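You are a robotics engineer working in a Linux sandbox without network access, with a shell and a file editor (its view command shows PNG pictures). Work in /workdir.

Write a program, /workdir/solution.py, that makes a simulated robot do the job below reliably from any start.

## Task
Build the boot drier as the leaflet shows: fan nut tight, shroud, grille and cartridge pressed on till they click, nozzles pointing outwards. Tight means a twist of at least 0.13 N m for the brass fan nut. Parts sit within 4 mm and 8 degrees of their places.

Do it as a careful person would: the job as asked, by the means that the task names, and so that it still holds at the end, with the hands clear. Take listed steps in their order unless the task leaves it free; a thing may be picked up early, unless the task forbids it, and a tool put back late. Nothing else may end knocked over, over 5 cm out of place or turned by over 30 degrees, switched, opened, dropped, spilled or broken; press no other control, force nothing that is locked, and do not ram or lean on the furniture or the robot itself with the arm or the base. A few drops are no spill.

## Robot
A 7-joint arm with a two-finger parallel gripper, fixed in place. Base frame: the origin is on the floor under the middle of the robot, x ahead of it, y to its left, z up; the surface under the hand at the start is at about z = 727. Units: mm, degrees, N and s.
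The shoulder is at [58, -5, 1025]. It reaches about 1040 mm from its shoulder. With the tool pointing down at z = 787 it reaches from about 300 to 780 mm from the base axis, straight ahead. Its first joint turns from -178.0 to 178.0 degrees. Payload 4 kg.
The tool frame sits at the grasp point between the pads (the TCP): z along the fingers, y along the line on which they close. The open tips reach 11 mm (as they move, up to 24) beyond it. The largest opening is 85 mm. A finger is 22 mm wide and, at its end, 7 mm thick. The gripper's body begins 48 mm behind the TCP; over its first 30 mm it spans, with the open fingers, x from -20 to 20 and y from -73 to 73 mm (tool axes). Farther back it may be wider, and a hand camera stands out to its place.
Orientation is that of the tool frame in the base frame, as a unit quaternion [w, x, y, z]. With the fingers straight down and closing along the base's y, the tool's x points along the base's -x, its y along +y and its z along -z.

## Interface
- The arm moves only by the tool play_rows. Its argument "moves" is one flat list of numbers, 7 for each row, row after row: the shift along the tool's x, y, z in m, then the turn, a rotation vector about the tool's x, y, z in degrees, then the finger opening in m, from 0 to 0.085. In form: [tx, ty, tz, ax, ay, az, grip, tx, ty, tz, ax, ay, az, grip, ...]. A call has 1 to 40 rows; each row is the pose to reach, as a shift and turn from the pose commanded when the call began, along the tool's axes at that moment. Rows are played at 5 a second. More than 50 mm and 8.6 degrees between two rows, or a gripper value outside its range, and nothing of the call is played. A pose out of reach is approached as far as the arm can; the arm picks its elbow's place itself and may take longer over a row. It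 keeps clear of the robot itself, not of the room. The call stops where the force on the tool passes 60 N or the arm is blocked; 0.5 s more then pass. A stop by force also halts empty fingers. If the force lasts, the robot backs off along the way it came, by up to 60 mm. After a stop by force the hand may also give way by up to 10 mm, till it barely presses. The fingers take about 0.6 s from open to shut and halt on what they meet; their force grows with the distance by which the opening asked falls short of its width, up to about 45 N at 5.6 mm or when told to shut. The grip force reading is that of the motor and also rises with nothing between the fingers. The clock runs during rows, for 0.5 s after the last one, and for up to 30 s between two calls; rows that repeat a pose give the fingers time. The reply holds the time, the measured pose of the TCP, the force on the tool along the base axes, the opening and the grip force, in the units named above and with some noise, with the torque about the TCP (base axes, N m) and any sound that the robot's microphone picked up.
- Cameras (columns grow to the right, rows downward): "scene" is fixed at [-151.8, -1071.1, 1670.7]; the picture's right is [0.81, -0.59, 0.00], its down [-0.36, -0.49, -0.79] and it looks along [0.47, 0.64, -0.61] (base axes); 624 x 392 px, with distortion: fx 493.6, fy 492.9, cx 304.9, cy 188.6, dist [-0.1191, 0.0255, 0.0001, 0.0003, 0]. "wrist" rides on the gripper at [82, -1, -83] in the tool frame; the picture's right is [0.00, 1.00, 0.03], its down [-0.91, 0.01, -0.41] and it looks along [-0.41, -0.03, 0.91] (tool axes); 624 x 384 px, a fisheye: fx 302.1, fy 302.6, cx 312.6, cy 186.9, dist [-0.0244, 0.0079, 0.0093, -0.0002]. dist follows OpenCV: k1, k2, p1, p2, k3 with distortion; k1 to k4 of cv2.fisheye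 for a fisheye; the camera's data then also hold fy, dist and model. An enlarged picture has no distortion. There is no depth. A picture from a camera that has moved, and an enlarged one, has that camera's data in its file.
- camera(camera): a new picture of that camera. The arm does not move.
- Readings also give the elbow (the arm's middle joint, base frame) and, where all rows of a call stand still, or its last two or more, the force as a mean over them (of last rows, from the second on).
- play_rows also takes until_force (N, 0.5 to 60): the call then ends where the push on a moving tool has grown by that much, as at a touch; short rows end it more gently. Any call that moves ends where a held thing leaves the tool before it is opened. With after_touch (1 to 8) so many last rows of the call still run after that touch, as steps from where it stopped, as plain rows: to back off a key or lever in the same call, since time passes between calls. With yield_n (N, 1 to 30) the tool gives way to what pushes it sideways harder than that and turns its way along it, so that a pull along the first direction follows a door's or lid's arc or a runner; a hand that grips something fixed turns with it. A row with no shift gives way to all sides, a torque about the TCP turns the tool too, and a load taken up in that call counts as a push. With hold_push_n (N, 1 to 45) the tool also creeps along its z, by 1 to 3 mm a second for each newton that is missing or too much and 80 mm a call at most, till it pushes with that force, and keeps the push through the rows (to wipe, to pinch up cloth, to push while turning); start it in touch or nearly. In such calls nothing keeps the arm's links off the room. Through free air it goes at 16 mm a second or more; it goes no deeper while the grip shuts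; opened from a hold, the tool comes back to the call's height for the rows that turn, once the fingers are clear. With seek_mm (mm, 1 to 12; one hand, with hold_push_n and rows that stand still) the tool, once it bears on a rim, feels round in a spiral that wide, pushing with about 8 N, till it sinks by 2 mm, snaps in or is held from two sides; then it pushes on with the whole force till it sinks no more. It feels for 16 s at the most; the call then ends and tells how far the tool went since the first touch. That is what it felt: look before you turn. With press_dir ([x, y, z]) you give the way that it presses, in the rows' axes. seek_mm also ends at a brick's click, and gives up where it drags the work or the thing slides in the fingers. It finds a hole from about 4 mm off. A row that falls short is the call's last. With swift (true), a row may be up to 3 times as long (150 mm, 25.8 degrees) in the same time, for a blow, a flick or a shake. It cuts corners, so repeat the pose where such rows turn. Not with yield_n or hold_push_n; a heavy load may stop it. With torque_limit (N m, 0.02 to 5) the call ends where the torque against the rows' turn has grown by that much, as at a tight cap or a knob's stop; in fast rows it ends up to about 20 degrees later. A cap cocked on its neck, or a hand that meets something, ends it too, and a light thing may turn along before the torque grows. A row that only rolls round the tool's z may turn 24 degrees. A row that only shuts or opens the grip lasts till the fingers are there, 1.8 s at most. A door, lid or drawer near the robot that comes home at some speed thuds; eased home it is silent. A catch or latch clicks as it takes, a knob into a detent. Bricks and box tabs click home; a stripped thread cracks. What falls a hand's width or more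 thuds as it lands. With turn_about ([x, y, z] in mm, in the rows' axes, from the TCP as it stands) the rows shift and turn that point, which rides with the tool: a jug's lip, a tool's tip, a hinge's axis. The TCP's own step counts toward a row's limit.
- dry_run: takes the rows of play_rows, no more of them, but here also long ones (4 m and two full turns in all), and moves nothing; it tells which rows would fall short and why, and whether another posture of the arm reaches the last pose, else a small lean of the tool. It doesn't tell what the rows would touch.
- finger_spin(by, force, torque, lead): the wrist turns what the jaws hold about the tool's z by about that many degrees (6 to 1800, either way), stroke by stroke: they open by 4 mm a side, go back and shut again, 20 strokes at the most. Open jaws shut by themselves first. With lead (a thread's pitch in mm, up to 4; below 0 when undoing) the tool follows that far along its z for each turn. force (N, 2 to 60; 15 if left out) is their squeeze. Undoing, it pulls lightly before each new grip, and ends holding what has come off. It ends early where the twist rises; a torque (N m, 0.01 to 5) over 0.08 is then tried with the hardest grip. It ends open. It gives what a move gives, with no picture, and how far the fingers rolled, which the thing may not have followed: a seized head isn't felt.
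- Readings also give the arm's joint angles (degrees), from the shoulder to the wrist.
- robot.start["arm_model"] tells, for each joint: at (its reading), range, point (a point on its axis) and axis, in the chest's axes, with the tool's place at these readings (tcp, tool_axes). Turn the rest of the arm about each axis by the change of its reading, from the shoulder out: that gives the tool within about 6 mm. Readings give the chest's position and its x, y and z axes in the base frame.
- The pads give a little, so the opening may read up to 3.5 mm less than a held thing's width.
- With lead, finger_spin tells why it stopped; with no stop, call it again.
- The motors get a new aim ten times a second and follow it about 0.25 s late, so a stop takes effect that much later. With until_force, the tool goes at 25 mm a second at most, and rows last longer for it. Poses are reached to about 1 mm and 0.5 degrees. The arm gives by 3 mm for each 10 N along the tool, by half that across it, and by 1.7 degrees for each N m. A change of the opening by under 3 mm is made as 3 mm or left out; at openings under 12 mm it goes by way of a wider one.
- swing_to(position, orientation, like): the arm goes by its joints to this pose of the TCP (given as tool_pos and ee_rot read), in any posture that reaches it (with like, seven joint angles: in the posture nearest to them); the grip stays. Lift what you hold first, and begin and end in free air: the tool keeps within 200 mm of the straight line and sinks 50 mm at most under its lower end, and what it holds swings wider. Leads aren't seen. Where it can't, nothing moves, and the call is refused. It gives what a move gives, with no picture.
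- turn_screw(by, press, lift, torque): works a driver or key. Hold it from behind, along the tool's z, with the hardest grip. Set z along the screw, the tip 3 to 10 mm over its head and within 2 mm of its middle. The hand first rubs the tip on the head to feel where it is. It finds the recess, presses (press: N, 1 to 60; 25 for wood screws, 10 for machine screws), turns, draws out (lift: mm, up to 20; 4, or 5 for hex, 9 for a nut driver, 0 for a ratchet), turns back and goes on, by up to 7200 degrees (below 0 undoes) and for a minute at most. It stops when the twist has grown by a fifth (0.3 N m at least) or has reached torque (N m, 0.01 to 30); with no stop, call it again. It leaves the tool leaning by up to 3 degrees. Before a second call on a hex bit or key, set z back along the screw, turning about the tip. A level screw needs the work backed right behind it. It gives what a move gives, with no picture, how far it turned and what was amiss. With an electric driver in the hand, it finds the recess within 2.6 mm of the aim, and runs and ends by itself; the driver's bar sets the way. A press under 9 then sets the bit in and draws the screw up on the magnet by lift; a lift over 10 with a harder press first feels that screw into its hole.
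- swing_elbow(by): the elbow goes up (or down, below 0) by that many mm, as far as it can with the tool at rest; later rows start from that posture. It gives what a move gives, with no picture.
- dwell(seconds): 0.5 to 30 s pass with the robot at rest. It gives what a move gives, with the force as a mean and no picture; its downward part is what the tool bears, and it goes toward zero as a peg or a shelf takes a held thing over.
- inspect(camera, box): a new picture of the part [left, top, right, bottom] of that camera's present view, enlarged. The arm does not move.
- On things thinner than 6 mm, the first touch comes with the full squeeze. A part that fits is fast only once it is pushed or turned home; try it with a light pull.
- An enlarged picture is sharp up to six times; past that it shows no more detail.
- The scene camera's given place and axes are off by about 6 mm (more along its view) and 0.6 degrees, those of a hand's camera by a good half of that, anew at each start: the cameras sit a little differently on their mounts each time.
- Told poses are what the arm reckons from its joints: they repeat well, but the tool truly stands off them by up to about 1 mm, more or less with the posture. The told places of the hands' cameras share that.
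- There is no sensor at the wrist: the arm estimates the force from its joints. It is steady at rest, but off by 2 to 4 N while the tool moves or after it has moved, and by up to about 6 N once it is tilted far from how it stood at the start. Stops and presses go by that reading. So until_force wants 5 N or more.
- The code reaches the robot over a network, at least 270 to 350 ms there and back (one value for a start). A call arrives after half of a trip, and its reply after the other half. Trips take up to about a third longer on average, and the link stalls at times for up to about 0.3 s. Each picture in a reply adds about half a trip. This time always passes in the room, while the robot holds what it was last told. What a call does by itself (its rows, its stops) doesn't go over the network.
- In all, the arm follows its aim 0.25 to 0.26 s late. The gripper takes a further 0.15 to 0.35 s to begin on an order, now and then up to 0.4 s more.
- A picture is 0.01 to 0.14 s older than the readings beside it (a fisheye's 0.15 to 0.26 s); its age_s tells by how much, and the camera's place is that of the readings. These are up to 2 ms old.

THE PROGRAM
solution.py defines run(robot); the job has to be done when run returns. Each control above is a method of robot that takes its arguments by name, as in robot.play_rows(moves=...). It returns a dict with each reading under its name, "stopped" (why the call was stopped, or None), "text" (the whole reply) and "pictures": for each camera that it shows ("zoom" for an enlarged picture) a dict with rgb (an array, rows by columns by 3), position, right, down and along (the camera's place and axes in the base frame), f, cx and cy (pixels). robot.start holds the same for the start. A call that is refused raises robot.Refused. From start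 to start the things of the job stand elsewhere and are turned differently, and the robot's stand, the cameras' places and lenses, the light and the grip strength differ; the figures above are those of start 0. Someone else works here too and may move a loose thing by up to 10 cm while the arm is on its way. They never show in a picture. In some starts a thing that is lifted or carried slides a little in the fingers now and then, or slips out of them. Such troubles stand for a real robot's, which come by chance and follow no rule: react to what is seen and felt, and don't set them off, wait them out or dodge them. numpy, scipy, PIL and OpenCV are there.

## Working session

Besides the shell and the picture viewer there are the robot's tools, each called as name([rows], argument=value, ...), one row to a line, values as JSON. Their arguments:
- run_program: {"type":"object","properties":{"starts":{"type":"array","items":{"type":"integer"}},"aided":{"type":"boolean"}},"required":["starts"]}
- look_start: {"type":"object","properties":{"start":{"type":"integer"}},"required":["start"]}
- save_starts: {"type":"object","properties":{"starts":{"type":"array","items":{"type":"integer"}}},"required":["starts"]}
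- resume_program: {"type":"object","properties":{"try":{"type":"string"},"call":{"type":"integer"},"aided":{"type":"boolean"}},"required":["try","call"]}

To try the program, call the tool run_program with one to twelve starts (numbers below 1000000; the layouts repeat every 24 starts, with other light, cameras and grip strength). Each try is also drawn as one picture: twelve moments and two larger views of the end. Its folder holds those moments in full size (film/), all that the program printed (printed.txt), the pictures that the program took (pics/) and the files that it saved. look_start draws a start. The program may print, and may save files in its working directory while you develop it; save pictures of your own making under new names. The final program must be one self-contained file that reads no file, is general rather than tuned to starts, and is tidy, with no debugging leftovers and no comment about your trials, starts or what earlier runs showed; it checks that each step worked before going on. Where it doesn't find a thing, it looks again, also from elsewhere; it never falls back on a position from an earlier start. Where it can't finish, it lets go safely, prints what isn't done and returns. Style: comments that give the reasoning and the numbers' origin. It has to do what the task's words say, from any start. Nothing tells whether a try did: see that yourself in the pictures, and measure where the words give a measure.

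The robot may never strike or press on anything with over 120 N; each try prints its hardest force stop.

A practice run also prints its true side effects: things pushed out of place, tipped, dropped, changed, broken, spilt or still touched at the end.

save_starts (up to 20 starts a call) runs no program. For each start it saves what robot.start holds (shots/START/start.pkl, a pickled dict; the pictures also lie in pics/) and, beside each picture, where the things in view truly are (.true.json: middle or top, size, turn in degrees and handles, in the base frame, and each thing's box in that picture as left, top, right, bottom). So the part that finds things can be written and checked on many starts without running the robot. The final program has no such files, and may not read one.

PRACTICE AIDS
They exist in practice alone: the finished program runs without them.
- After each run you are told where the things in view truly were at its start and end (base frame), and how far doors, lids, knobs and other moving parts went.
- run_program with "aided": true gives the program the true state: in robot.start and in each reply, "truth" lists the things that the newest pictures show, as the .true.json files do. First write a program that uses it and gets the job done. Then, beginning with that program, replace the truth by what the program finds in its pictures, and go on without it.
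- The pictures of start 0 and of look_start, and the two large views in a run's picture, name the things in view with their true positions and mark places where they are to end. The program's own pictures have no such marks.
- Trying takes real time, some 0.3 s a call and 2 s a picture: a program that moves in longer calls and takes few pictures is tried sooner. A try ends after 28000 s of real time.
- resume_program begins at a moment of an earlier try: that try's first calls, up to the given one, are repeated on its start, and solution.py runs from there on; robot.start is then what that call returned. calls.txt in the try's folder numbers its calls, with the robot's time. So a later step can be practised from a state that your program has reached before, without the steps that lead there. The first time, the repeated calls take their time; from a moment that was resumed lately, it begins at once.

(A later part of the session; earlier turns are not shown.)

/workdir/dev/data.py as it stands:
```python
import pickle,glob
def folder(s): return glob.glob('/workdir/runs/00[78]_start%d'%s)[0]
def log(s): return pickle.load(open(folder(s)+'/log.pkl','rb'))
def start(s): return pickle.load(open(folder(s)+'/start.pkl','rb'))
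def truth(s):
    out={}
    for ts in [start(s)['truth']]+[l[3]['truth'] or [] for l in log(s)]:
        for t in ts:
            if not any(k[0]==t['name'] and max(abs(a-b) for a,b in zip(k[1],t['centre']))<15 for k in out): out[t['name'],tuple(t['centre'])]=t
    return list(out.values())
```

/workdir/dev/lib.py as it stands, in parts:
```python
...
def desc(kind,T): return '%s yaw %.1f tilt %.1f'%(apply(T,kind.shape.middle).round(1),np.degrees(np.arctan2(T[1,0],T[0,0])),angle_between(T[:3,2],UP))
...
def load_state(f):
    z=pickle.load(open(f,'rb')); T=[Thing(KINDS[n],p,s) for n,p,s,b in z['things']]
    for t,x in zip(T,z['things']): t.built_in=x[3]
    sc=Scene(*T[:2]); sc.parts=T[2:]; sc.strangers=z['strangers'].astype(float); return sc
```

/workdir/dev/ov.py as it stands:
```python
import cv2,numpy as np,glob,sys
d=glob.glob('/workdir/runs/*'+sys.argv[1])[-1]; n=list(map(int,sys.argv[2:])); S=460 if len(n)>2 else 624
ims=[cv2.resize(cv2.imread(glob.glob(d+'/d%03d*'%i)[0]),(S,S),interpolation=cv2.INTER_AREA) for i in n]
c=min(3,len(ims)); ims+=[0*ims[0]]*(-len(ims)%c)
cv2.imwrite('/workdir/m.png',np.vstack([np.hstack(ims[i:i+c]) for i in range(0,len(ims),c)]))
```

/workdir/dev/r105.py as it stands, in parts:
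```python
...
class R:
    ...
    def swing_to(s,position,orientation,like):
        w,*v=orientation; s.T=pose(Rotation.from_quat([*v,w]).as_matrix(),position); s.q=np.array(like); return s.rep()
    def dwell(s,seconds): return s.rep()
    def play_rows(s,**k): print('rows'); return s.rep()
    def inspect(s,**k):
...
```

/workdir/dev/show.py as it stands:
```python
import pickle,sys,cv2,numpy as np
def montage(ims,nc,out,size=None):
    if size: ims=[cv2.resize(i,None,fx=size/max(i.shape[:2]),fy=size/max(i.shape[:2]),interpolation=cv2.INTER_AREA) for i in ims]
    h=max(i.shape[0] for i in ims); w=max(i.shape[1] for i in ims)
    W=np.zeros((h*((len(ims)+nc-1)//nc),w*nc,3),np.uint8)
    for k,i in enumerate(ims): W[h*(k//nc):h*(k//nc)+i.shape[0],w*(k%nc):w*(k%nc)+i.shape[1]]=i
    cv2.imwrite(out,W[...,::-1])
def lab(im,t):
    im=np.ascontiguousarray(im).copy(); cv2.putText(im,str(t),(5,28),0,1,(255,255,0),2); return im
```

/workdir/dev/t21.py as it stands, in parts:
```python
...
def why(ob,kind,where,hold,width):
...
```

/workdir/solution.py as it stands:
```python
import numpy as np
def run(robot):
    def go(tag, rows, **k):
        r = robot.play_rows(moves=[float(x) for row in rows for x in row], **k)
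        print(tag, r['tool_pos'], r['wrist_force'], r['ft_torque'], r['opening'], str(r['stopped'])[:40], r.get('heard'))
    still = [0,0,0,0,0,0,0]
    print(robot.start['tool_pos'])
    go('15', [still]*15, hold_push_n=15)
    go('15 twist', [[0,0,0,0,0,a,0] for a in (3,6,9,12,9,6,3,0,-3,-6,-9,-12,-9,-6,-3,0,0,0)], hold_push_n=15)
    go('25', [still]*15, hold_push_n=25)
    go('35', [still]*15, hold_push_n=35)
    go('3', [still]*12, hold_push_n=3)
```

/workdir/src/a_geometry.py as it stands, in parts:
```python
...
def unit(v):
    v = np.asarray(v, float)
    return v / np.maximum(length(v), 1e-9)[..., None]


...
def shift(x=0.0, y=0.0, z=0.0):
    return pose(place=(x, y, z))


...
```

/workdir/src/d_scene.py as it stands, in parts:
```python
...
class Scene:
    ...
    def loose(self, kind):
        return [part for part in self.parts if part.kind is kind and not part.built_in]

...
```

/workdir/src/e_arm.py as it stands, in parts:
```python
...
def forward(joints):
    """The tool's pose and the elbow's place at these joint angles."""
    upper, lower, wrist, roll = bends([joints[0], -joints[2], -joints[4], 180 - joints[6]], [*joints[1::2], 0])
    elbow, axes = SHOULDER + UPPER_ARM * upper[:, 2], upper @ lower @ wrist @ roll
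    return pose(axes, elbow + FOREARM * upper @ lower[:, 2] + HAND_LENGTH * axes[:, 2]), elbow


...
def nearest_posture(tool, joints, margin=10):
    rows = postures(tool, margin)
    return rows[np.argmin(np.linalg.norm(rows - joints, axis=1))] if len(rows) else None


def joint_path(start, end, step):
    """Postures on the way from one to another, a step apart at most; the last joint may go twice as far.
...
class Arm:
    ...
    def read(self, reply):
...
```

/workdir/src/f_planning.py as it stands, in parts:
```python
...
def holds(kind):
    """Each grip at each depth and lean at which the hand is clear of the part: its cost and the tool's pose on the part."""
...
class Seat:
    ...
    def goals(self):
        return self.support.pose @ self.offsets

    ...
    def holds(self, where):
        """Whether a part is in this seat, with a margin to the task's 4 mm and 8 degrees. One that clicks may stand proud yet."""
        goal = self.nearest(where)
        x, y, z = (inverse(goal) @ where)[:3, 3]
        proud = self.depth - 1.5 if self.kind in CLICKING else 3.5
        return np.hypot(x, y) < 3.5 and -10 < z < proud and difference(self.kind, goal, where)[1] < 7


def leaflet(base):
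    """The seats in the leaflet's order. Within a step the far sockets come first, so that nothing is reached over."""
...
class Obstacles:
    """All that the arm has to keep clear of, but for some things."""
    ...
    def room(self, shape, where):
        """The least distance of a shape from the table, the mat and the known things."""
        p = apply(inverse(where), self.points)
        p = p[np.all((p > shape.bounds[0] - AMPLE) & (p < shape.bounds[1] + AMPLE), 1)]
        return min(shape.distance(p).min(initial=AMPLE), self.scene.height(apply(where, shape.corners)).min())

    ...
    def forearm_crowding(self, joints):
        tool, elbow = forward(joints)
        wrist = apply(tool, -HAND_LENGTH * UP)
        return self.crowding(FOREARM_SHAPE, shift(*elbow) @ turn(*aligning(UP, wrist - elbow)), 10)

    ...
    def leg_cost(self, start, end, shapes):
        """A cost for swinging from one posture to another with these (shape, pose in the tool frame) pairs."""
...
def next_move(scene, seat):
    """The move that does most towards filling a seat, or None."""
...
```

```bash
cd /workdir && grep -B2 -A1 REFUSED runs/021_start102/out.txt | cut -c1-330 | head -24; echo; sed -n '/#7[5-9][0-9] .*plan noz/,/#1100/p' runs/021_start101/out.txt | grep -v "_seat\|built\|_pick" | cut -c1-130 | head -75
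```

```text
#533 1232s/1347 plan drip dish 2.48 58 16.39 22.59 80 80 base
#542 1262s/1371 044_pick v81 0.85 [0.4  0.59 0.  ] 0.2
REFUSED swing_to it found no way there; nothing moved [  6.  27.   4. 102.  63.  39. -93.] [  5.1  23.1   5.1 111.4 102.9  13.3 -65.4]
REFUSED swing_to it found no way there; nothing moved [  4.  34.   3.  88.  63.  45. -89.] [  5.1  23.1   5.1 111.4 102.9  13.3 -65.4]
REFUSED swing_to it found no way there; nothing moved [  5.  29.   3.  93.  62.  46. -89.] [  5.1  23.1   5.1 111.4 102.9  13.3 -65.4]
REFUSED swing_to it found no way there; nothing moved [  4.  33.   3.  85.  62.  50. -87.] [  5.1  23.1   5.1 111.4 102.9  13.3 -65.4]
Trouble: there is no clear way for the arm
REFUSED swing_to it found no way there; nothing moved [  4.  34.   3.  88.  63.  46. -89.] [  5.1  23.1   5.1 111.4 102.9  13.3 -65.4]
REFUSED swing_to it found no way there; nothing moved [  5.  29.   3.  93.  62.  47. -89.] [  5.1  23.1   5.1 111.4 102.9  13.3 -65.4]
REFUSED swing_to it found no way there; nothing moved [  4.  33.   3.  85.  62.  50. -87.] [  5.1  23.1   5.1 111.4 102.9  13.3 -65.4]
REFUSED swing_to it found no way there; nothing moved [  5.  27.   3. 102.  63.  40. -93.] [  5.1  23.1   5.1 111.4 102.9  13.3 -65.4]
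Trouble: there is no clear way for the arm

#775 1699s/1715 plan nozzle 4.26 32 29.98 60.05 54 54 mat
#792 1765s/1779 held 0.62 0.62 [-0.1   0.22 -0.14] [-0.19 -0.39 -0.33]
#795 1770s/1784 held 0.67 0.67 [0.14 0.16 0.2 ] [-0.17  0.1   0.01]
#799 1775s/1790 held 0.57 0.57 [-0.28 -0.13 -0.22] [-0.09 -0.03  0.13]
#801 1782s/1796 off [ 0.69 -0.13  0.58] []
#806 1789s/1804 082_done v128 0.45 [ 3.43 -0.59  0.19] [-0.1   0.45  3.58]
#806 1789s/1808 plan nozzle 3.89 34 44.49 44.25 56 56 long duct
#823 1850s/1867 held 0.61 0.61 [-1.05  0.56 -1.83] [ 0.09 -2.44 -0.47]
#827 1858s/1873 held 0.69 0.69 [-0.76  0.09 -0.83] [-0.02 -1.04 -0.06]
#829 1862s/1881 off [ 1.09  0.06 -0.56] []
#834 1870s/1889 084_done v132 0.68 [0.01 0.07 0.11] [-0.04  0.28  0.19]
#834 1870s/1896 plan nozzle 5.07 32 30.02 60.05 54 54 mat
#851 1924s/1952 held 0.64 0.64 [-1.06  0.04 -0.09] [-0.09 -0.5  -0.25]
#854 1929s/1958 held 0.61 0.61 [0.37 0.17 0.21] [-0.06 -0.09 -0.14]
#858 1936s/1965 held 0.67 0.67 [-0.03  0.18 -0.13] [ 0.06 -0.    0.02]
#860 1941s/1971 off [ 0.54 -0.08  0.79] []
#865 1948s/1980 089_done v137 0.5 [ 3.29 -0.54  0.28] [-0.03  0.71  3.78]
#865 1948s/1981 plan nozzle 2.35 34 29.24 29.4 56 56 long duct
#883 2008s/2038 held 0.39 0.39 [ 1.06 -0.12 -1.15] [ 0.3   1.39 -0.15]
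#887 2014s/2045 held 0.39 0.5 [1.57 0.09 1.55] [-0.55  4.63 -0.76]
#889 2021s/2054 off [ 0.11  0.29 -1.78] []
#894 2028s/2063 093_done v141 0.56 [0.45 0.29 0.  ] [-0.14  0.04 -0.15]
#894 2028s/2076 plan nozzle 5.54 32 37.0 52.54 36 54 mat
#912 2105s/2156 held 0.65 0.65 [0.13 0.27 0.23] [ 0.22 -0.48 -0.05]
#916 2113s/2166 held 0.6 0.6 [-0.23 -0.   -0.1 ] [ 0.24 -0.22 -0.1 ]
#920 2120s/2172 held 0.68 0.68 [-0.18 -0.64  0.05] [ 0.19 -0.11  0.21]
#922 2125s/2179 off [-0.27 -0.02  0.38] []
#927 2132s/2188 098_done v146 0.4 [ 3.36 -1.19  0.09] [-0.16  0.23  2.75]
#927 2132s/2191 plan nozzle 3.98 32 45.19 45.04 54 54 mat
#940 2160s/2221 held 0.23 0.64 [-0.11  0.36 -2.16] [-0.43 -5.44  0.34]
#944 2168s/2231 held 0.6 0.6 [-0.19 -0.06 -0.26] [-0.2  -0.19 -0.07]
#948 2175s/2239 held 0.62 0.62 [ 0.31  0.19 -0.01] [-0.15 -0.02 -0.1 ]
#950 2182s/2246 off [0.67 0.07 0.57] []
#955 2189s/2255 103_done v151 0.42 [ 3.03 -0.66  0.09] [-0.06  0.23  2.78]
#955 2189s/2259 plan nozzle 3.98 32 45.1 45.04 54 54 mat
#968 2216s/2291 held 0.33 0.58 [-0.76  0.04 -2.18] [-0.38 -5.57  0.47]
#971 2223s/2299 held 0.68 0.68 [ 0.26 -0.12  0.2 ] [-0.23  0.24  0.13]
#975 2228s/2304 held 0.69 0.69 [ 0.07  0.15 -0.13] [-0.09 -0.08 -0.07]
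#977 2233s/2311 off [0.75 0.25 0.54] []
#982 2240s/2319 108_done v156 0.4 [ 3.24 -0.52  0.06] [-0.14  0.16  2.57]
#982 2240s/2322 plan nozzle 3.61 34 37.3 37.46 56 56 mat
#998 2289s/2370 held 0.61 0.74 [ 3.28 -0.09 -3.57] [ 0.34  4.01 -0.35]
#1005 2315s/2404 held 0.75 0.75 [-0.07 -0.06  0.05] [-0.09  0.07  0.16]
#1009 2320s/2410 held 0.7 0.7 [-0.23  0.17  0.29] [-0.14 -0.03  0.04]
#1011 2325s/2415 off [ 0.63 -0.46  0.34] []
#1016 2332s/2424 113_done v161 0.62 [4.05 0.2  0.18] [0.3  0.45 0.44]
Trouble: the moves lead nowhere
#1016 2332s/2428 plan nozzle 2.03 34 22.03 22.45 56 56 mat
#1031 2372s/2475 held 0.49 0.49 [ 2.96 -0.04 -2.03] [0.39 3.31 0.09]
#1037 2396s/2504 held 0.63 0.63 [ 0.88  0.41 -0.25] [-0.11  0.71  0.09]
#1041 2404s/2512 held 0.63 0.63 [ 0.55  0.08 -0.17] [-0.11 -0.09  0.12]
#1043 2410s/2519 off [-0.25  0.02  0.61] []
#1048 2417s/2527 118_done v166 0.53 [ 3.61 -0.14  0.04] [ 0.2   0.11 -0.23]
#1048 2417s/2529 plan nozzle 1.64 34 14.83 14.94 56 56 mat
#1060 2440s/2548 held 0.63 0.63 [ 1.33 -0.07 -1.44] [ 0.65  2.68 -0.14]
#1063 2445s/2557 held 0.64 0.64 [ 1.31  0.09 -0.71] [-0.07  1.5   0.04]
#1067 2452s/2566 held 0.62 0.62 [ 0.38  0.18 -0.36] [-0.2   0.17  0.06]
#1069 2459s/2574 off [0.01 0.28 0.61] []
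#1074 2466s/2583 123_done v171 0.52 [ 2.88 -0.09  0.04] [ 0.16  0.12 -0.41]
#1074 2466s/2587 plan nozzle 1.45 34 14.83 14.95 56 56 mat
#1088 2501s/2628 held 0.57 0.68 [ 4.53  0.03 -2.44] [ 0.21  4.77 -0.03]
#1092 2515s/2642 held 0.71 0.71 [0.07 0.14 0.25] [-0.06 -0.02  0.2 ]
#1096 2520s/2647 held 0.67 0.67 [ 0.2   0.12 -0.44] [-0.19 -0.13  0.01]
#1100 2532s/2670 off [ 0.52 -0.19  0.49] []
```

```bash
cd /workdir && sed -n '/#1100 /,/#1272/p' runs/021_start101/out.txt | grep "plan\|Troub\|base" | cut -c1-130 | head; grep "plan nozzle\|Troub" runs/021_start104/out.txt | sed -n '6,60p' | cut -c1-90 | sed 's/[0-9]*s\/[0-9]* plan nozzle//' | tr '\n' '|'; cd dev; cat >> lib.py <<'EOF'
def seats_of(sc):
    seats=leaflet(sc.base)
    for s in seats:
        if s.support is None: break
        c=[p for p in sc.parts if p.kind is s.kind and p.built_in and gap(p.pose,s.goals[0])[0]<10]
        if c: s.part=c[0]
    return seats
EOF
cat > t22.py <<'EOF'
from t21 import *
for run,st in (('021_start101',927),('021_start101',1016),('021_start104',1187)):
    sc=load_state('/workdir/runs/%s/state%d.pkl'%(run,st)); seat=[s for s in seats_of(sc) if not s.part][0]
    print(run,st,'seat',desc(NOZZLE,seat.goals[0]),'base',desc(BASE,sc.base.pose))
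    ob=Obstacles(sc,*sc.loose(NOZZLE))
    for name,w in [('seat',seat.goals[0])]+[(desc(NOZZLE,p.pose),p.pose) for p in sc.loose(NOZZLE)]:
        C=collections.Counter(); ok=[]
        for i,(c,g,h) in enumerate(holds(NOZZLE)):
            r=why(ob,NOZZLE,w,h,g.width)
            if isinstance(r,tuple): ok.append((round(r[1]+c,1),*r[2:],i)); r='OK'
            C[r]+=1
        print('  ',name,dict(C),[tuple(map(float,o)) for o in sorted(ok)[:4]])
EOF
OMP_NUM_THREADS=1 python t22.py
```

```text
#1104 2538s/2676 plan nozzle 1.0 34 0.28 0.93 56 56 short duct
#1129 2587s/2726 plan nozzle 1.21 32 15.1 14.93 54 54 mat
#1153 2645s/2776 plan nozzle 2.98 32 22.71 66.94 54 54 short duct
#1193 2755s/2919 base 0.4 [ 0.45  1.73 -0.61] [ 0.94 -0.15 -3.29]
#1204 2776s/2931 base 0.37 [ 0.06 -0.77 -0.02] [-0.74 -0.29 -0.14]
#1223 2809s/2952 base 0.36 [1.92 1.25 0.09] [-0.02 -1.46 -1.39]
#1242 2842s/2973 base 0.34 [ 3.3  -2.    1.99] [-1.41 -1.42 -0.31]
Trouble: the base could not be measured
#1262 2876s/2995 base 0.38 [ 2.86 -1.31  3.8 ] [-1.84 -0.75 -1.03]
#1272 2896s/3015 update 3 base 0.79 mat 0.75  MISSING ['nozzle']
#875  2.71 32 20.53 63.87 54 54 long duct|#904  4.53 34 3.47 0.04 56 56 mat|#935  5.38 34 0.4 0.04 56 56 mat|#964  5.04 34 0.53 0.02 56 56 mat|Trouble: the nozzle has slipped out of the fingers|#992  5.83 34 35.46 29.99 56 56 mat|#1025  4.92 34 0.29 0.01 56 56 mat|Trouble: the nozzle has slipped out of the fingers|#1047  5.22 34 43.15 22.5 56 56 mat|#1078  3.95 32 52.49 49.2 54 54 short duct|#1126  4.87 34 30.43 22.45 56 56 mat|#1152  3.93 32 52.47 48.79 54 54 short duct|Trouble: the moves lead nowhere|#1200  6.74 34 12.65 44.93 56 56 mat|#1229  4.7 34 0.38 0.08 56 56 mat|#1261  4.57 34 0.26 0.06 56 56 mat|Trouble: the nozzle has slipped out of the fingers|#1281  7.44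 32 30.38 60.01 54 54 mat|#1310  4.03 32 52.6 48.65 54 54 short duct|#1337  3.92 32 8.08 78.76 54 54 long duct|#1366  1.43 32 22.18 22.44 54 54 mat|#1394  8.78 32 37.48 52.46 54 54 mat|Trouble: the nozzle has slipped out of the fingers|#1420  8.81 32 37.78 52.46 54 54 mat|#1452  5.19 34 21.91 22.44 56 56 mat|#1482  6.85 34 0.32 0.07 56 56 mat|#1512  6.1 34 0.68 0.08 56 56 mat|Trouble: the moves lead nowhere|#1542  4.82 32 52.35 49.29 54 54 short duct|021_start101 927 seat [614.4   9.6 992.1] yaw 165.7 tilt 0.9 base [723.4 -63.9 787.2] yaw -12.3 tilt 0.8
   seat {None: 1300, 'reach': 138, 'margin': 64, 'reach above': 12, 'OK': 260, 'tips': 60, 'bulk': 4} [(0.3, 7.0, 34.0, 72.0), (0.3, 14.0, 34.0, 75.0), (0.4, 1.0, 34.0, 69.0), (0.9, 7.0, 34.0, 73.0)]
   [853.3 310.7 789.7] yaw 76.9 tilt 0.3 {None: 1306, 'bulk-table': 89, 'bulk': 8, 'margin': 15, 'forearm': 6, 'reach': 373, 'tips': 4, 'OK': 37} [(1.8, 60.0, 32.0, 1259.0), (2.0, 53.0, 32.0, 1063.0), (2.1, 68.0, 32.0, 1442.0), (2.2, 45.0, 32.0, 1061.0)]
   [ 806.6 -314.8  746.8] yaw 69.6 tilt 89.9 {None: 1212, 'reach': 278, 'OK': 151, 'tips-table': 54, 'bulk': 32, 'bulk-table': 111} [(0.9, 15.0, 32.0, 516.0), (0.9, 15.0, 32.0, 712.0), (0.9, 15.0, 32.0, 1083.0), (0.9, 15.0, 32.0, 1277.0)]
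021_start101 1016 seat [614.4   9.6 992.1] yaw 165.7 tilt 0.9 base [723.4 -63.9 787.2] yaw -12.3 tilt 0.8
   seat {None: 1300, 'reach': 138, 'margin': 64, 'reach above': 12, 'OK': 260, 'tips': 60, 'bulk': 4} [(0.3, 7.0, 34.0, 72.0), (0.3, 14.0, 34.0, 75.0), (0.4, 1.0, 34.0, 69.0), (0.9, 7.0, 34.0, 73.0)]
   [786.1 331.4 789.7] yaw 74.4 tilt 0.5 {None: 1306, 'bulk-table': 96, 'bulk': 20, 'OK': 104, 'reach': 307, 'forearm': 1, 'tips': 4} [(0.6, 30.0, 34.0, 57.0), (0.9, 22.0, 34.0, 60.0), (1.1, 37.0, 34.0, 54.0), (1.2, 30.0, 34.0, 58.0)]
   [ 806.6 -314.8  746.8] yaw 69.6 tilt 89.9 {None: 1212, 'reach': 278, 'OK': 150, 'tips-table': 54, 'bulk': 33, 'bulk-table': 111} [(0.9, 15.0, 32.0, 516.0), (0.9, 15.0, 32.0, 712.0), (0.9, 15.0, 32.0, 1083.0), (0.9, 15.0, 32.0, 1277.0)]Traceback (most recent call last):
  File "/workdir/dev/t22.py", line 3, in <module>
    sc=load_state('/workdir/runs/%s/state%d.pkl'%(run,st)); seat=[s for s in seats_of(sc) if not s.part][0]
  File "/workdir/dev/lib.py", line 61, in load_state
    z=pickle.load(open(f,'rb')); T=[Thing(KINDS[n],p,s) for n,p,s,b in z['things']]
                  ~~~~^^^^^^^^
FileNotFoundError: [Errno 2] No such file or directory: '/workdir/runs/021_start104/state1187.pkl'
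```

```bash
cd /workdir && for r in 98 102 104; do echo == $r; grep -B1 "left the tool" runs/021_start$r/moves.txt | grep -v '^--' | sed "s/q \[[^]]*\]//; s/T \[[^]]*\]//; s/the held thing left the tool[^']*/LEFT/; s/play_rows//" | cut -c1-210; done; sed -n '/#1047 .*plan/,/#1200 /p' runs/021_start104/out.txt | grep "held\|plan\|done\|pick" | cut -c1-110
```

```text
== 98
427 1007.8  {'hold_push_n': 45, 'press_dir': [0.0, 0.0, 1.0]} 15 [ 0.  0.  0.  0.  0.  0. 41.] -> [665.9, -140.8, 891.7] F [-13.1, 3.9, 45.1]  43.2  {'heard': 'snap'}
428 1010.1  {'hold_push_n': 3, 'press_dir': [0.0, 0.0, 1.0]} 12 [ 0.  0.  0.  0.  0.  0. 41.] -> [665.0, -140.3, 893.4] F [-0.6, 1.8, 1.2]  40.9  {'stopped': 'stopped in row 8: LEFT'}
618 1432.8  {'until_force': 30} 12 [-14.39   0.11 -53.78   0.     0.     0.     0.  ] -> [797.7, 92.9, 888.9] F [0.0, -0.1, -0.7]  32.0  {}
619 1436.7 swing_to   -> [730.2, 44.3, 995.0] F [-0.3, 1.6, 3.4]  7.6  {'stopped': 'LEFT', 'heard': 'thud'}
987 2412.9 swing_to   -> [512.6, 70.5, 1052.1] F [1.9, 0.4, 1.5]  34.0  {}
988 2414.7 swing_to   -> [515.3, 68.8, 1050.7] F [-1.5, 0.7, 2.7]  16.5  {'stopped': 'LEFT', 'heard': 'thud'}
== 102
123 272.6  {} 1 [0. 0. 0. 0. 0. 0. 0.] -> [482.0, -21.4, 767.3] F [-0.1, 0.9, 0.6]  21.6  {}
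124 274.2  {'until_force': 30} 11 [  1.92   0.03 -54.95   0.     0.     0.     0.  ] -> [482.1, -21.3, 790.3] F [0.3, 0.1, -0.3]  0.0  {'stopped': 'stopped in row 5: LEFT'}
652 1525.2  {'until_force': 30} 11 [ -0.16   0.06 -54.36   0.     0.     0.     0.  ] -> [604.0, 74.1, 905.2] F [0.6, 1.3, -1.8]  32.0  {'stops so far': '1'}
653 1530.7 swing_to   -> [559.9, 69.8, 1009.8] F [-0.4, 1.0, 8.4]  0.0  {'stopped': 'LEFT', 'heard': 'thud', 'stops so far': '1'}
999 2414.1  {'until_force': 30} 11 [  1.44   0.03 -54.13   0.     0.     0.     0.  ] -> [690.1, 211.7, 857.5] F [-0.8, 0.9, -2.0]  34.0  {'stops so far': '1'}
1000 2415.9 swing_to   -> [682.8, 44.3, 935.2] F [1.8, -6.6, 0.3]  0.0  {'stopped': 'LEFT', 'stops so far': '1'}
== 104
371 849.1 swing_to   -> [534.0, -298.4, 912.1] F [2.1, -0.5, 0.7]  25.6  {}
372 854.1 swing_to   -> [532.1, -199.6, 872.0] F [0.3, -0.7, 1.0]  0.0  {'stopped': 'LEFT'}
718 1676.9  {} 1 [0. 0. 0. 0. 0. 0. 0.] -> [881.3, 245.2, 769.2] F [3.6, 2.9, -1.6]  32.0  {'stops so far': '2'}
719 1679.2  {'until_force': 30} 11 [ 27.38  -0.32 -47.37   0.     0.     0.     0.  ] -> [881.5, 245.5, 809.9] F [3.7, 2.2, -4.8]  4.0  {'stopped': 'stopped in row 9: LEFT', 'stops so far': '2'}
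738 1718.5  {} 1 [0. 0. 0. 0. 0. 0. 0.] -> [887.1, 247.9, 768.2] F [1.6, 2.0, -0.2]  32.0  {'stops so far': '2'}
739 1721.5  {'until_force': 30} 11 [ 27.2    0.34 -47.48   0.     0.     0.     0.  ] -> [887.7, 248.1, 823.0] F [3.3, 3.1, -1.7]  19.6  {'stopped': 'stopped in row 11: LEFT', 'stops so far': '2'}
835 1924.0 swing_to   -> [598.0, 425.2, 1020.7] F [2.5, 4.4, -2.7]  32.0  {'stops so far': '2'}
836 1926.6 swing_to   -> [536.6, 362.6, 896.9] F [2.9, 3.6, 0.7]  0.0  {'stopped': 'LEFT', 'heard': 'thud', 'stops so far': '2'}
980 2375.4 swing_to   -> [655.0, 86.9, 975.3] F [2.2, 0.8, 0.5]  34.1  {'stops so far': '2'}
981 2379.9 swing_to   -> [647.7, 270.9, 875.6] F [1.8, 2.1, -1.6]  0.0  {'stopped': 'LEFT', 'stops so far': '2'}
1034 2574.6  {'until_force': 30} 11 [  1.03   0.01 -53.95   0.     0.     0.     0.  ] -> [654.0, 356.6, 869.7] F [1.5, 1.7, -2.7]  34.1  {'stops so far': '2'}
1035 2581.8 swing_to   -> [637.3, 313.5, 926.1] F [3.1, 1.6, -2.1]  0.0  {'stopped': 'LEFT', 'stops so far': '2'}
1269 3261.4  {'until_force': 30} 11 [  0.85   0.09 -54.02   0.     0.     0.     0.  ] -> [647.8, 286.1, 869.6] F [1.1, 1.7, -2.9]  34.1  {'stops so far': '2'}
1270 3265.7 swing_to   -> [591.2, 261.8, 958.1] F [4.7, 4.1, -11.4]  0.0  {'stopped': 'LEFT', 'heard': 'thud', 'stops so far': '2'}
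1406 3654.3 swing_to   -> [423.5, -108.4, 1126.8] F [4.3, 1.0, -1.6]  32.0  {'stops so far': '2'}
1407 3656.0 swing_to   -> [435.7, -82.6, 1091.7] F [2.5, 3.7, -1.5]  0.0  {'stopped': 'LEFT', 'heard': 'thud', 'stops so far': '2'}
#1047 2603s/2901 plan nozzle 5.22 34 43.15 22.5 56 56 mat
#1054 2653s/2925 100_pick v162 0.71 [-0.31  0.1   0.  ] 0.35
#1064 2684s/2954 held 0.67 0.67 [ 0.46 -0.2   1.2 ] [0.04 0.79 0.07]
#1067 2687s/2957 held 0.66 0.66 [-0.19  0.17  0.12] [0.09 0.09 0.08]
#1071 2692s/2961 held 0.66 0.66 [ 0.05  0.03 -0.12] [ 0.03  0.4  -0.04]
#1078 2703s/2973 104_done v166 0.58 [3.26 0.01 0.06] [-0.    0.17  0.05]
#1078 2703s/2976 plan nozzle 3.95 32 52.49 49.2 54 54 short duct
#1085 2727s/2994 105_pick v167 0.39 [-0.41  0.25  0.27] 3.65
#1096 2762s/3037 held 0.24 0.45 [-2.8  -0.01 -5.08] [ 0.04 -7.32 -1.05]
#1101 2778s/3055 held 0.59 0.59 [0.35 0.82 0.77] [ 0.24  0.66 -0.4 ]
#1105 2784s/3063 held 0.57 0.57 [-0.01  0.23  0.61] [ 0.12  0.36 -0.18]
#1113 2803s/3102 109_done v171 0.09 [0.11 0.88 0.01] [-0.07  0.02  0.6 ]
#1126 2831s/3147 plan nozzle 4.87 34 30.43 22.45 56 56 mat
#1130 2867s/3164 110_pick v175 0.62 [ 0.3  -0.18  0.01] 0.22
#1138 2886s/3183 held 0.65 0.65 [-0.56 -0.29  0.18] [-0.    0.04 -0.07]
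#1141 2889s/3186 held 0.65 0.65 [-0.02  0.02  0.03] [-0.02  0.12  0.  ]
#1145 2894s/3191 held 0.68 0.68 [ 0.25 -0.07 -0.26] [-0.02  0.27 -0.02]
#1152 2905s/3202 114_done v179 0.58 [2.93 0.26 0.06] [-0.    0.18  0.05]
#1152 2905s/3205 plan nozzle 3.93 32 52.47 48.79 54 54 short duct
#1159 2928s/3223 115_pick v180 0.44 [-0.69  0.46  0.28] 3.77
#1170 2960s/3268 held 0.24 0.52 [-1.75 -0.21 -4.8 ] [-0.04 -8.23 -0.02]
#1175 2976s/3288 held 0.65 0.65 [0.11 0.34 0.29] [ 0.18  0.4  -0.11]
#1179 2983s/3297 held 0.65 0.65 [-0.1  -0.27  0.61] [ 0.16  0.08 -0.16]
#1187 3001s/3333 119_done v184 0.15 [ 1.19 -0.76  0.03] [0.04 0.07 0.1 ]
```

```bash
cd /workdir && awk '($1>=1102 && $1<=1113) || ($1>=1180 && $1<=1187)' runs/021_start104/moves.txt | grep -v "dwell" | sed "s/q \[[^]]*\]//; s/play_rows//; s/'stops so far': '2'//" | cut -c1-270; python dev/ov.py 021_start104 105 107 108 109 118 119
```

```text
1102 2780.9  {} 1 [-3.07 -0.64  0.06 -0.31 -0.66  0.42  0.  ] -> [698.5, 346.3, 844.6] F [2.5, 5.1, -2.8] T [-0.42, -0.02, -0.89] 33.1  {}
1103 2782.9  {'until_force': 10} 6 [-24.91   0.54  14.84   0.     0.     0.     0.  ] -> [697.7, 346.4, 814.2] F [3.2, 3.5, -2.6] T [-0.35, 0.06, -0.77] 33.1  {}
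1106 2787.8  {} 1 [-1.54 -0.23  0.57 -0.12 -0.36  0.16  0.  ] -> [697.6, 346.4, 813.0] F [3.6, 2.9, -1.8] T [-0.27, 0.2, -0.69] 32.8  {}
1107 2790.1  {'until_force': 8} 11 [-21.39   0.51  12.93   0.     0.     0.     0.  ] -> [698.4, 346.6, 805.6] F [3.2, 3.2, -2.2] T [-0.43, -0.02, -0.71] 32.8  {'stopped': 'stopped in row 7: FORCE', }
1108 2793.8  {'hold_push_n': 15, 'press_dir': [-0.8557, 0.0203, 0.5171]} 15 [0. 0. 0. 0. 0. 0. 0.] -> [699.7, 346.2, 804.6] F [-1.8, 1.4, 14.8] T [-0.7, -0.37, -0.91] 32.8  {}
1109 2797.0  {'hold_push_n': 3, 'press_dir': [-0.8557, 0.0203, 0.5171]} 12 [0. 0. 0. 0. 0. 0. 0.] -> [699.4, 346.0, 804.9] F [3.9, 4.0, 2.2] T [-0.56, -0.15, -0.8] 32.8  {}
1110 2799.1  {} 1 [ 0.  0.  0.  0.  0.  0. 54.] -> [699.3, 345.9, 804.6] F [3.3, 4.2, -2.4] T [-0.49, 0.05, -0.81] 54.0  {}
1111 2801.8  {'until_force': 30} 10 [ -0.37   0.36 -48.17   0.     0.     0.    54.  ] -> [656.2, 350.2, 825.2] F [3.4, 4.4, -2.8] T [-0.47, -0.17, -0.81] 54.3  {}
1180 2986.0  {} 1 [-1.38 -0.32  0.81 -0.18 -0.08  0.17  0.  ] -> [699.1, 345.5, 812.3] F [1.8, 3.7, -1.7] T [-0.31, 0.07, -0.73] 32.4  {}
1181 2988.5  {'until_force': 8} 11 [-21.7    0.05  12.42   0.     0.     0.     0.  ] -> [698.5, 346.1, 803.5] F [3.4, 3.7, -1.4] T [-0.35, 0.08, -0.78] 32.4  {'stopped': 'stopped in row 9: FORCE', }
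1182 2992.3  {'hold_push_n': 15, 'press_dir': [-0.8679, 0.0019, 0.4968]} 15 [0. 0. 0. 0. 0. 0. 0.] -> [700.3, 346.2, 803.2] F [-2.7, 1.2, 14.9] T [-0.61, -0.26, -0.92] 32.4  {}
1183 2995.5  {'hold_push_n': 3, 'press_dir': [-0.8679, 0.0019, 0.4968]} 12 [0. 0. 0. 0. 0. 0. 0.] -> [700.2, 346.1, 803.7] F [3.1, 3.5, 2.7] T [-0.35, -0.15, -0.87] 32.4  {}
1184 2997.3  {} 1 [ 0.  0.  0.  0.  0.  0. 54.] -> [700.1, 346.1, 803.5] F [2.6, 3.6, -1.5] T [-0.29, 0.04, -0.86] 54.9  {}
1185 3000.1  {'until_force': 30} 10 [ -0.     0.38 -48.52   0.     0.     0.    54.  ] -> [656.0, 350.1, 824.8] F [3.3, 2.7, -3.1] T [-0.35, -0.01, -0.62] 54.3  {}
```

View /workdir/m.png

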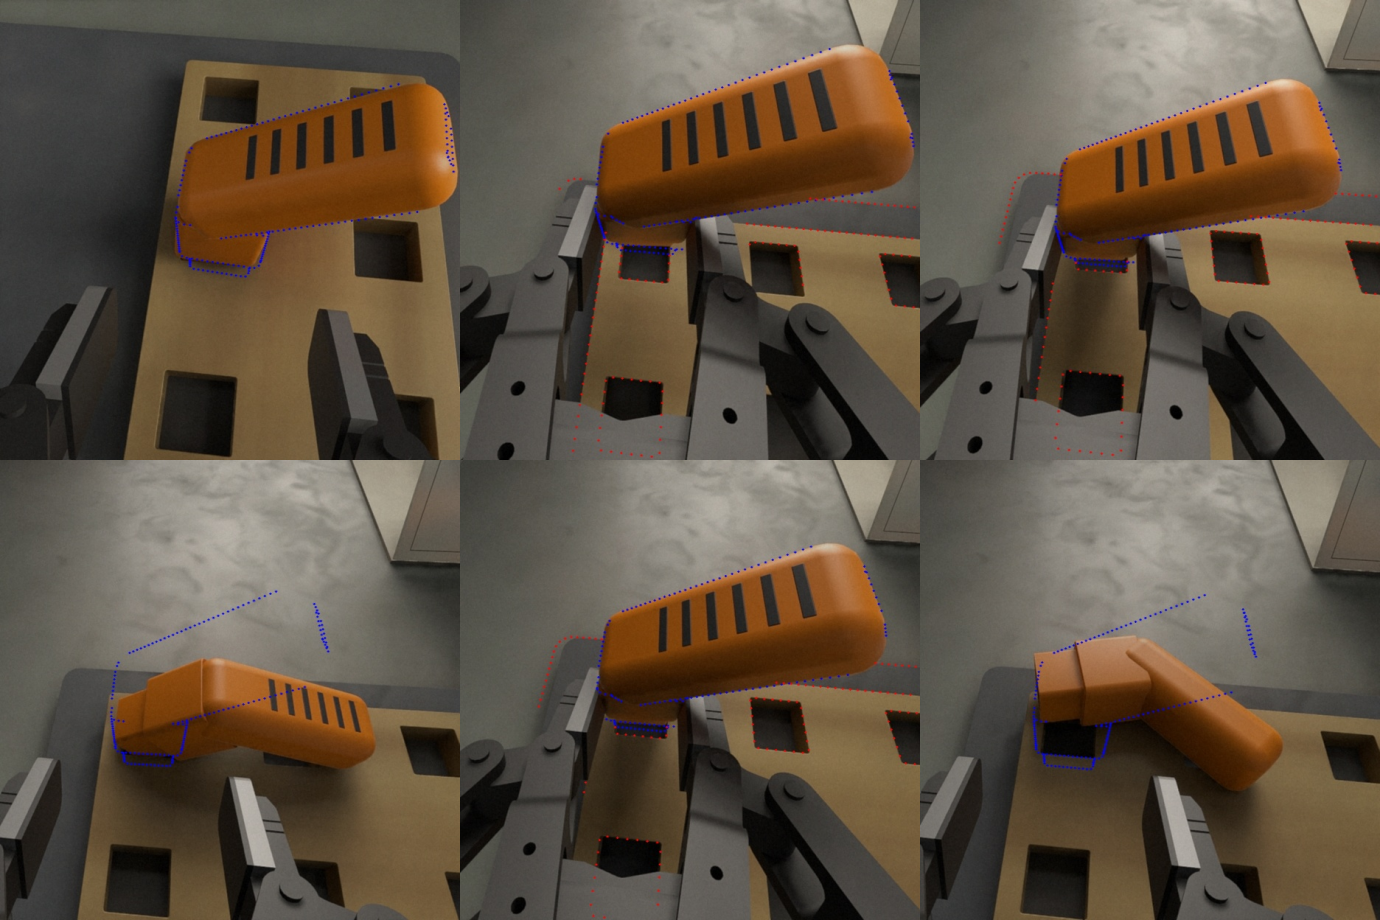

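```bash
cd /workdir && sed -n '/#89[0-9] .*plan/,/#95[0-9]/p' runs/021_start102/out.txt | grep -v "_seat\|held" | cut -c1-120 | head -12; awk '($1>=915 && $1<=925)' runs/021_start102/moves.txt | sed "s/F \[.*T \[[^]]*\]//; s/play_rows//; s/'stops so far': '1'//" | cut -c1-200; cat src/a_geometry.py | sed -n '1,95p'; cat src/{a,b,c,d,e}_*.py > solution.py; cat >> solution.py <<'EOF'
def run(robot):
    arm = Arm(robot); rng = np.random.default_rng(0)
    def go(q, step):
        path = [arm.joints, *joint_path(arm.joints, q, step)]
        for n, (b, a) in enumerate(itertools.pairwise(path)):
            like = arm.joints + a - b; T = forward(like)[0]; x, y, z, w = Rotation.from_matrix(T[:3, :3]).as_quat().tolist()
            try: arm.read(robot.swing_to(position=T[:3, 3].tolist(), orientation=[w, x, y, z], like=like.tolist()))
            except robot.Refused: return 'REF%d' % n
        return 'ok%.0f' % np.abs(arm.joints - q).max()
    for q6 in (13.3, 9, 5, 16):
        for q5 in (103, 80, -100):
            out = []
            for step in (50, 25, 12, 6):
                A = np.array([5, 5, 5, 100, q5, q6, -65.]); B = A + (1, 4, -1, -9, -40 * np.sign(q5), 26, -28)
                go(A + (0, 0, 0, 0, 0, 20, 0), 50); r0 = go(A, 50); r = go(B, step); out.append((step, r0, r))
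                if r[0] == 'o': break
                go(arm.joints + (0, 0, 0, 0, 0, 20, 0), 50)
            print(q6, q5, out)
EOF
```

```text
#892 2082s/2161 plan nozzle 0.79 34 0.61 0.66 56 56 short duct
#900 2107s/2182 091_pick v136 0.51 [0.3  0.58 0.18] 4.73
#914 2137s/2217 off [-0.08  0.4  -0.16] []
#919 2144s/2225 094_done v139 0.7 [0.09 0.18 0.04] [0.03 0.11 0.  ]
#919 2144s/2228 plan nozzle 4.07 32 14.76 75.0 54 54 mat
Trouble: there is no clear way for the arm
#920 2149s/2239 plan nozzle 8.07 32 14.76 75.0 54 54 mat
Trouble: there is no clear way for the arm
#921 2156s/2250 plan nozzle 12.07 32 14.76 75.0 54 54 mat
Trouble: there is no clear way for the arm
#922 2163s/2266 plan nozzle 15.52 32 14.76 75.0 54 54 mat
Trouble: there is no clear way for the arm
915 2138.3  {} 1 [-0.35  0.12 -3.82 -0.26  0.14 -0.16  0.  ] -> [580.5, -295.7, 1004.5]  34.0 q [-27.  42.   0.  53.   4.  84. 104.] {}
916 2139.7  {} 1 [ 0.  0.  0.  0.  0.  0. 56.] -> [580.5, -295.6, 1004.4]  56.4 q [-27.  42.   0.  53.   4.  84. 104.] {}
917 2142.9  {'until_force': 30} 12 [ -3.66   0.26 -55.04   0.     0.     0.    56.  ] -> [581.0, -294.6, 1059.9]  56.4 q [-27.  42.   0.  43.   4.  94. 105.] {}
918 2144.2 dwell {'seconds': 0.5}  -> [581.0, -294.7, 1059.9]  56.4 q [-27.  42.   0.  43.   4.  94. 105.] {}
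920 2148.8  {} 1 [ 0.  0.  0.  0.  0.  0. 54.] -> [581.0, -294.7, 1059.9]  53.2 q [-27.  42.   0.  43.   4.  94. 105.] {}
921 2155.9  {} 1 [ 0.  0.  0.  0.  0.  0. 54.] -> [581.0, -294.7, 1059.9]  53.2 q [-27.  42.   0.  43.   4.  94. 105.] {}
922 2163.2  {} 1 [ 0.  0.  0.  0.  0.  0. 54.] -> [581.0, -294.7, 1059.9]  53.2 q [-27.  42.   0.  43.   4.  94. 105.] {}
923 2173.0  {} 1 [ 0.  0.  0.  0.  0.  0. 54.] -> [581.0, -294.7, 1059.9]  53.2 q [-27.  42.   0.  43.   4.  94. 105.] {}
924 2182.2  {} 1 [ 0.  0.  0.  0.  0.  0. 54.] -> [581.0, -294.7, 1059.9]  53.2 q [-27.  42.   0.  43.   4.  94. 105.] {}
925 2186.1 swing_to   -> [474.7, -239.7, 1120.5]  53.2 q [-28.  22.  -1.  65.   5.  91. 104.] {}
import collections
import copy
import functools
import itertools

import cv2
import numpy as np
from scipy import linalg, ndimage, sparse, spatial
from scipy.spatial.transform import Rotation

# ---------------------------------------------------------------------------
# Geometry. Lengths are in mm, angles in degrees, poses are 4 x 4 matrices.
# ---------------------------------------------------------------------------

UP = np.array([0.0, 0.0, 1.0])


def length(v):
    return np.sqrt(np.einsum('...i,...i', v, v))


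def unit(v):
    v = np.asarray(v, float)
    return v / np.maximum(length(v), 1e-9)[..., None]


def pose(axes=np.eye(3), place=(0, 0, 0)):
    T = np.eye(4)
    T[:3, :3], T[:3, 3] = axes, place
    return T


def shift(x=0.0, y=0.0, z=0.0):
    return pose(place=(x, y, z))


def turn(x=0.0, y=0.0, z=0.0):
    """The pose that turns by a rotation vector."""
    return pose(cv2.Rodrigues(np.radians([x, y, z]))[0])


def turn_about(point, vector):
    return shift(*point) @ turn(*vector) @ shift(*-np.asarray(point, float))


def inverse(T):
    return pose(T[:3, :3].T, -T[:3, :3].T @ T[:3, 3])


def apply(T, points):
    return np.asarray(points, float) @ T[:3, :3].T + T[:3, 3]


def rotation_vector(T):
    return np.degrees(Rotation.from_matrix(T[:3, :3]).as_rotvec())


def angle_between(a, b):
    return np.degrees(np.arccos(np.clip(np.sum(unit(a) * unit(b), -1), -1, 1)))


def gap(A, B):
    """Distance and angle between two poses."""
    cosine = (np.trace(A[:3, :3].T @ B[:3, :3]) - 1) / 2
    return np.linalg.norm(A[:3, 3] - B[:3, 3]), np.degrees(np.arccos(np.clip(cosine, -1, 1)))


def aligning(a, b):
    """The shortest rotation vector that takes direction a to direction b."""
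    return unit(np.cross(a, b)) * angle_between(a, b)


def blend(A, B, share):
    D = inverse(A) @ B
    return A @ shift(*D[:3, 3] * share) @ turn(*rotation_vector(D) * share)


def polygon(half, corner, count):
    """A closed line round a rectangle with rounded corners, with so many points on each corner."""
    angles = np.radians(np.linspace(0, 90, count))
    arcs = [np.multiply(sign, np.subtract(half, corner))
            + corner * np.c_[np.cos(angles + k * np.pi / 2), np.sin(angles + k * np.pi / 2)]
            for k, sign in enumerate(((1, 1), (-1, 1), (-1, -1), (1, -1)))]
    return np.vstack(arcs + [arcs[0][:1]])


def outline(half, corner, step):
    """Evenly spaced points and their tangents on that line."""
    line = polygon(half, corner, 31)
    run = np.r_[0, np.cumsum(np.linalg.norm(np.diff(line, axis=0), axis=1))]
    count = 4 * max(3, round(run[-1] / step / 4))

    def at(s):
        s = s % run[-1]
        return np.c_[np.interp(s, run, line[:, 0]), np.interp(s, run, line[:, 1]), np.zeros(len(s))]
```

run_program(starts=[102], aided=true)

```text
start 102: the program ran to its end; ended at 154 s after 55 calls; force stops 0; side effects: none; picture: runs/023_start102/film.png
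truly, at the start (base frame, mm): boot drier base middle [647.0, -202.0, 786.0], turned 77.0 degrees; grey drip dish middle [501.0, 280.0, 746.0], turned 82.0 degrees; long white duct middle [624.0, -2.0, 796.0], turned 72.0 degrees; short yellow duct middle [638.0, 256.0, 774.0], turned -63.0 degrees; orange nozzle middle [604.0, -482.0, 755.0], turned -166.0 degrees; grey drip dish middle [529.0, 72.0, 746.0], turned -123.0 degrees; long white duct middle [682.0, 137.0, 796.0], turned 84.0 degrees; short yellow duct middle [655.0, 367.0, 742.0], turned -102.0 degrees; orange nozzle middle [537.0, -434.0, 788.0], turned -97.0 degrees; grey drip dish middle [436.0, 169.0, 746.0], turned 160.0 degrees; long white duct middle [604.0, 76.0, 796.0], turned 83.0 degrees; orange nozzle middle [462.0, -425.0, 788.0], turned -97.0 degrees; grey drip dish middle [342.0, 79.0, 741.0], turned 134.0 degrees; long white duct middle [612.0, 145.0, 796.0], turned 83.0 degrees; orange nozzle middle [392.0, -490.0, 758.0], turned -116.0 degrees; black fan rotor middle [416.0, -246.0, 751.0], turned 177.0 degrees
truly, at the end (base frame, mm): boot drier base middle [647.0, -202.0, 786.0], turned 77.0 degrees; grey drip dish middle [501.0, 280.0, 746.0], turned 82.0 degrees; long white duct middle [624.0, -2.0, 796.0], turned 72.0 degrees; short yellow duct middle [638.0, 256.0, 774.0], turned -63.0 degrees; orange nozzle middle [604.0, -482.0, 755.0], turned -166.0 degrees; grey drip dish middle [529.0, 72.0, 746.0], turned -123.0 degrees; long white duct middle [682.0, 137.0, 796.0], turned 84.0 degrees; short yellow duct middle [655.0, 367.0, 742.0], turned -102.0 degrees; orange nozzle middle [537.0, -434.0, 788.0], turned -97.0 degrees; grey drip dish middle [436.0, 169.0, 746.0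], turned 160.0 degrees; long white duct middle [604.0, 76.0, 796.0], turned 83.0 degrees; orange nozzle middle [462.0, -425.0, 788.0], turned -97.0 degrees; grey drip dish middle [342.0, 79.0, 741.0], turned 134.0 degrees; long white duct middle [612.0, 145.0, 796.0], turned 83.0 degrees; orange nozzle middle [392.0, -490.0, 758.0], turned -116.0 degrees; black fan rotor middle [416.0, -246.0, 751.0], turned 177.0 degrees
13.3 103 [(50, 'ok6', 'ok0')]
13.3 80 [(50, 'ok1', 'ok2')]
13.3 -100 [(50, 'ok4', 'ok2')]
9 103 [(50, 'ok1', 'ok2')]
9 80 [(50, 'ok3', 'ok0')]
9 -100 [(50, 'ok2', 'ok0')]
5 103 [(50, 'ok5', 'ok5')]
5 80 [(50, 'ok4', 'ok3')]
5 -100 [(50, 'ok2', 'ok1')]
16 103 [(50, 'ok5', 'ok0')]
16 80 [(50, 'ok1', 'ok1')]
16 -100 [(50, 'ok2', 'ok0')]
```

```bash
cd /workdir && awk '($1>=540 && $1<=552)' runs/021_start102/moves.txt | sed "s/F \[.*T \[[^]]*\]//; s/play_rows//; s/'stops so far': '1'//" | cut -c1-170; sed -n '/#542 /,/#575/p' runs/021_start102/out.txt | grep -v "REFUSED\|held" | cut -c1-100 | head -8; cd dev; cat > t23.py <<'EOF'
from lib import *
sc=load_state('/workdir/runs/021_start102/state919.pkl'); seat=[s for s in seats_of(sc) if not s.part][0]
p=next_move(sc,seat); print(p.cost,p.pick.joints,p.pick.aside[:3,3],desc(NOZZLE,p.part.pose))
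ob=Obstacles(sc); q0=np.array([-27.,42,0,43,4,94,105]); g=nearest_posture(p.pick.aside,p.pick.joints); sh=[(hand(54).shape,np.eye(4))]
print('start',ob.room(hand(54).shape,forward(q0)[0]),ob.forearm_crowding(q0),'goal',ob.room(hand(54).shape,forward(g)[0]),ob.forearm_crowding(g))
for rise,inward in ((30,0),(60, 0), (120, 0), (120, 60), (200, 40), (200, 130), (280, 90), (280, 220), (60, 120)):
    stop = shift(*rise * UP - inward * unit(p.pick.aside[:3, 3] * (1, 1, 0))) @ p.pick.aside; n=nearest_posture(stop,g)
    print(rise,inward,n is not None and (round(ob.leg_cost(n,g,sh)),round(ob.leg_cost(q0,n,sh))))
EOF
OMP_NUM_THREADS=1 python t23.py
```

```text
540 1260.9 swing_to   -> [350.7, 59.4, 811.4]  80.4 q [ -3.  28.   1. 127. 154. -36. -19.] {}
541 1262.2 dwell {'seconds': 0.5}  -> [350.6, 59.4, 811.4]  80.4 q [ -3.  28.   1. 127. 154. -35. -19.] {}
543 1263.7  {} 1 [ 0.03  0.79  2.85  0.08  0.08  0.16 80.  ] -> [350.6, 60.8, 808.4]  80.4 q [ -3.  29.   0. 127. 154. -35. -19.] {}
544 1266.6  {'until_force': 10} 11 [-0.    0.   52.25  0.    0.    0.   80.  ] -> [343.8, 74.0, 758.3]  80.4 q [ -4.  37.  -4. 130. 148. -24. -14.] {}
545 1268.7  {} 1 [0. 0. 0. 0. 0. 0. 0.] -> [343.8, 73.9, 758.7]  58.0 q [ -4.  37.  -4. 130. 148. -24. -14.] {}
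546 1271.7  {'until_force': 30} 11 [ 14.62   4.97 -52.35   0.     0.     0.     0.  ] -> [343.9, 74.0, 813.7]  58.0 q [ -1.  28.  -0. 128. 154. -35. -21.] {}
547 1285.3 swing_to   -> [344.3, 73.7, 874.2]  58.0 q [  2.  19.   3. 125. 158. -47. -27.] {}
548 1287.7 swing_to   -> [513.4, 118.6, 910.1]  58.0 q [  3.  21.   4. 118. 130. -32. -45.] {}
549 1290.5 swing_to   -> [648.0, 91.2, 966.1]  58.0 q [  5.  23.   5. 111. 102. -17. -65.] {}
550 1293.0 swing_to   -> [676.2, -65.4, 994.0]  58.0 q [  5.  23.   5. 111. 103.  13. -65.] {}
551 1316.1 swing_to   -> [622.4, -85.6, 969.4]  58.0 q [  7.  23.   3. 108.  59.  29.  -4.] {}
552 1320.1 swing_to   -> [516.9, 8.1, 913.8]  58.0 q [  9.  24.  -0. 105.  17.  46.  55.] {}
#542 1262s/1371 044_pick v81 0.85 [0.4  0.59 0.  ] 0.2
Trouble: there is no clear way for the arm
Trouble: there is no clear way for the arm
#562 1336s/1454 off [0.26 0.82 0.04] []
#566 1342s/1459 045_done v84 0.84 [ 0.43 -0.5   0.  ] [-0.    0.    0.15]
#566 1342s/1459 plan drip dish 0.55 58 0.03 0.09 80 80 base
#574 1370s/1478 046_pick v85 0.83 [-0.9   0.04 -0.01] 0.18
#583 1398s/1499 047_seat v86 0.72 [ 0.11 -0.32  0.01] [ 0.   -0.   -0.02]
4.066066088191035 [-37.16  67.74   0.    41.89  10.39  58.96 136.46] [ 623.7  -476.57  832.48] [ 603.8 -484.9  755.7] yaw -166.2 tilt 89.8
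start 22.516002223396068 0.0 goal 19.796731633162693 0.0
30 0 (1, 17054)
60 0 (1008, 15047)
120 0 (6025, 8031)
120 60 (7023, 11047)
200 40 (5027, 3014)
200 130 (10035, 4021)
280 90 (4023, 2)
280 220 (10034, 1)
60 120 (14047, 18075)
```

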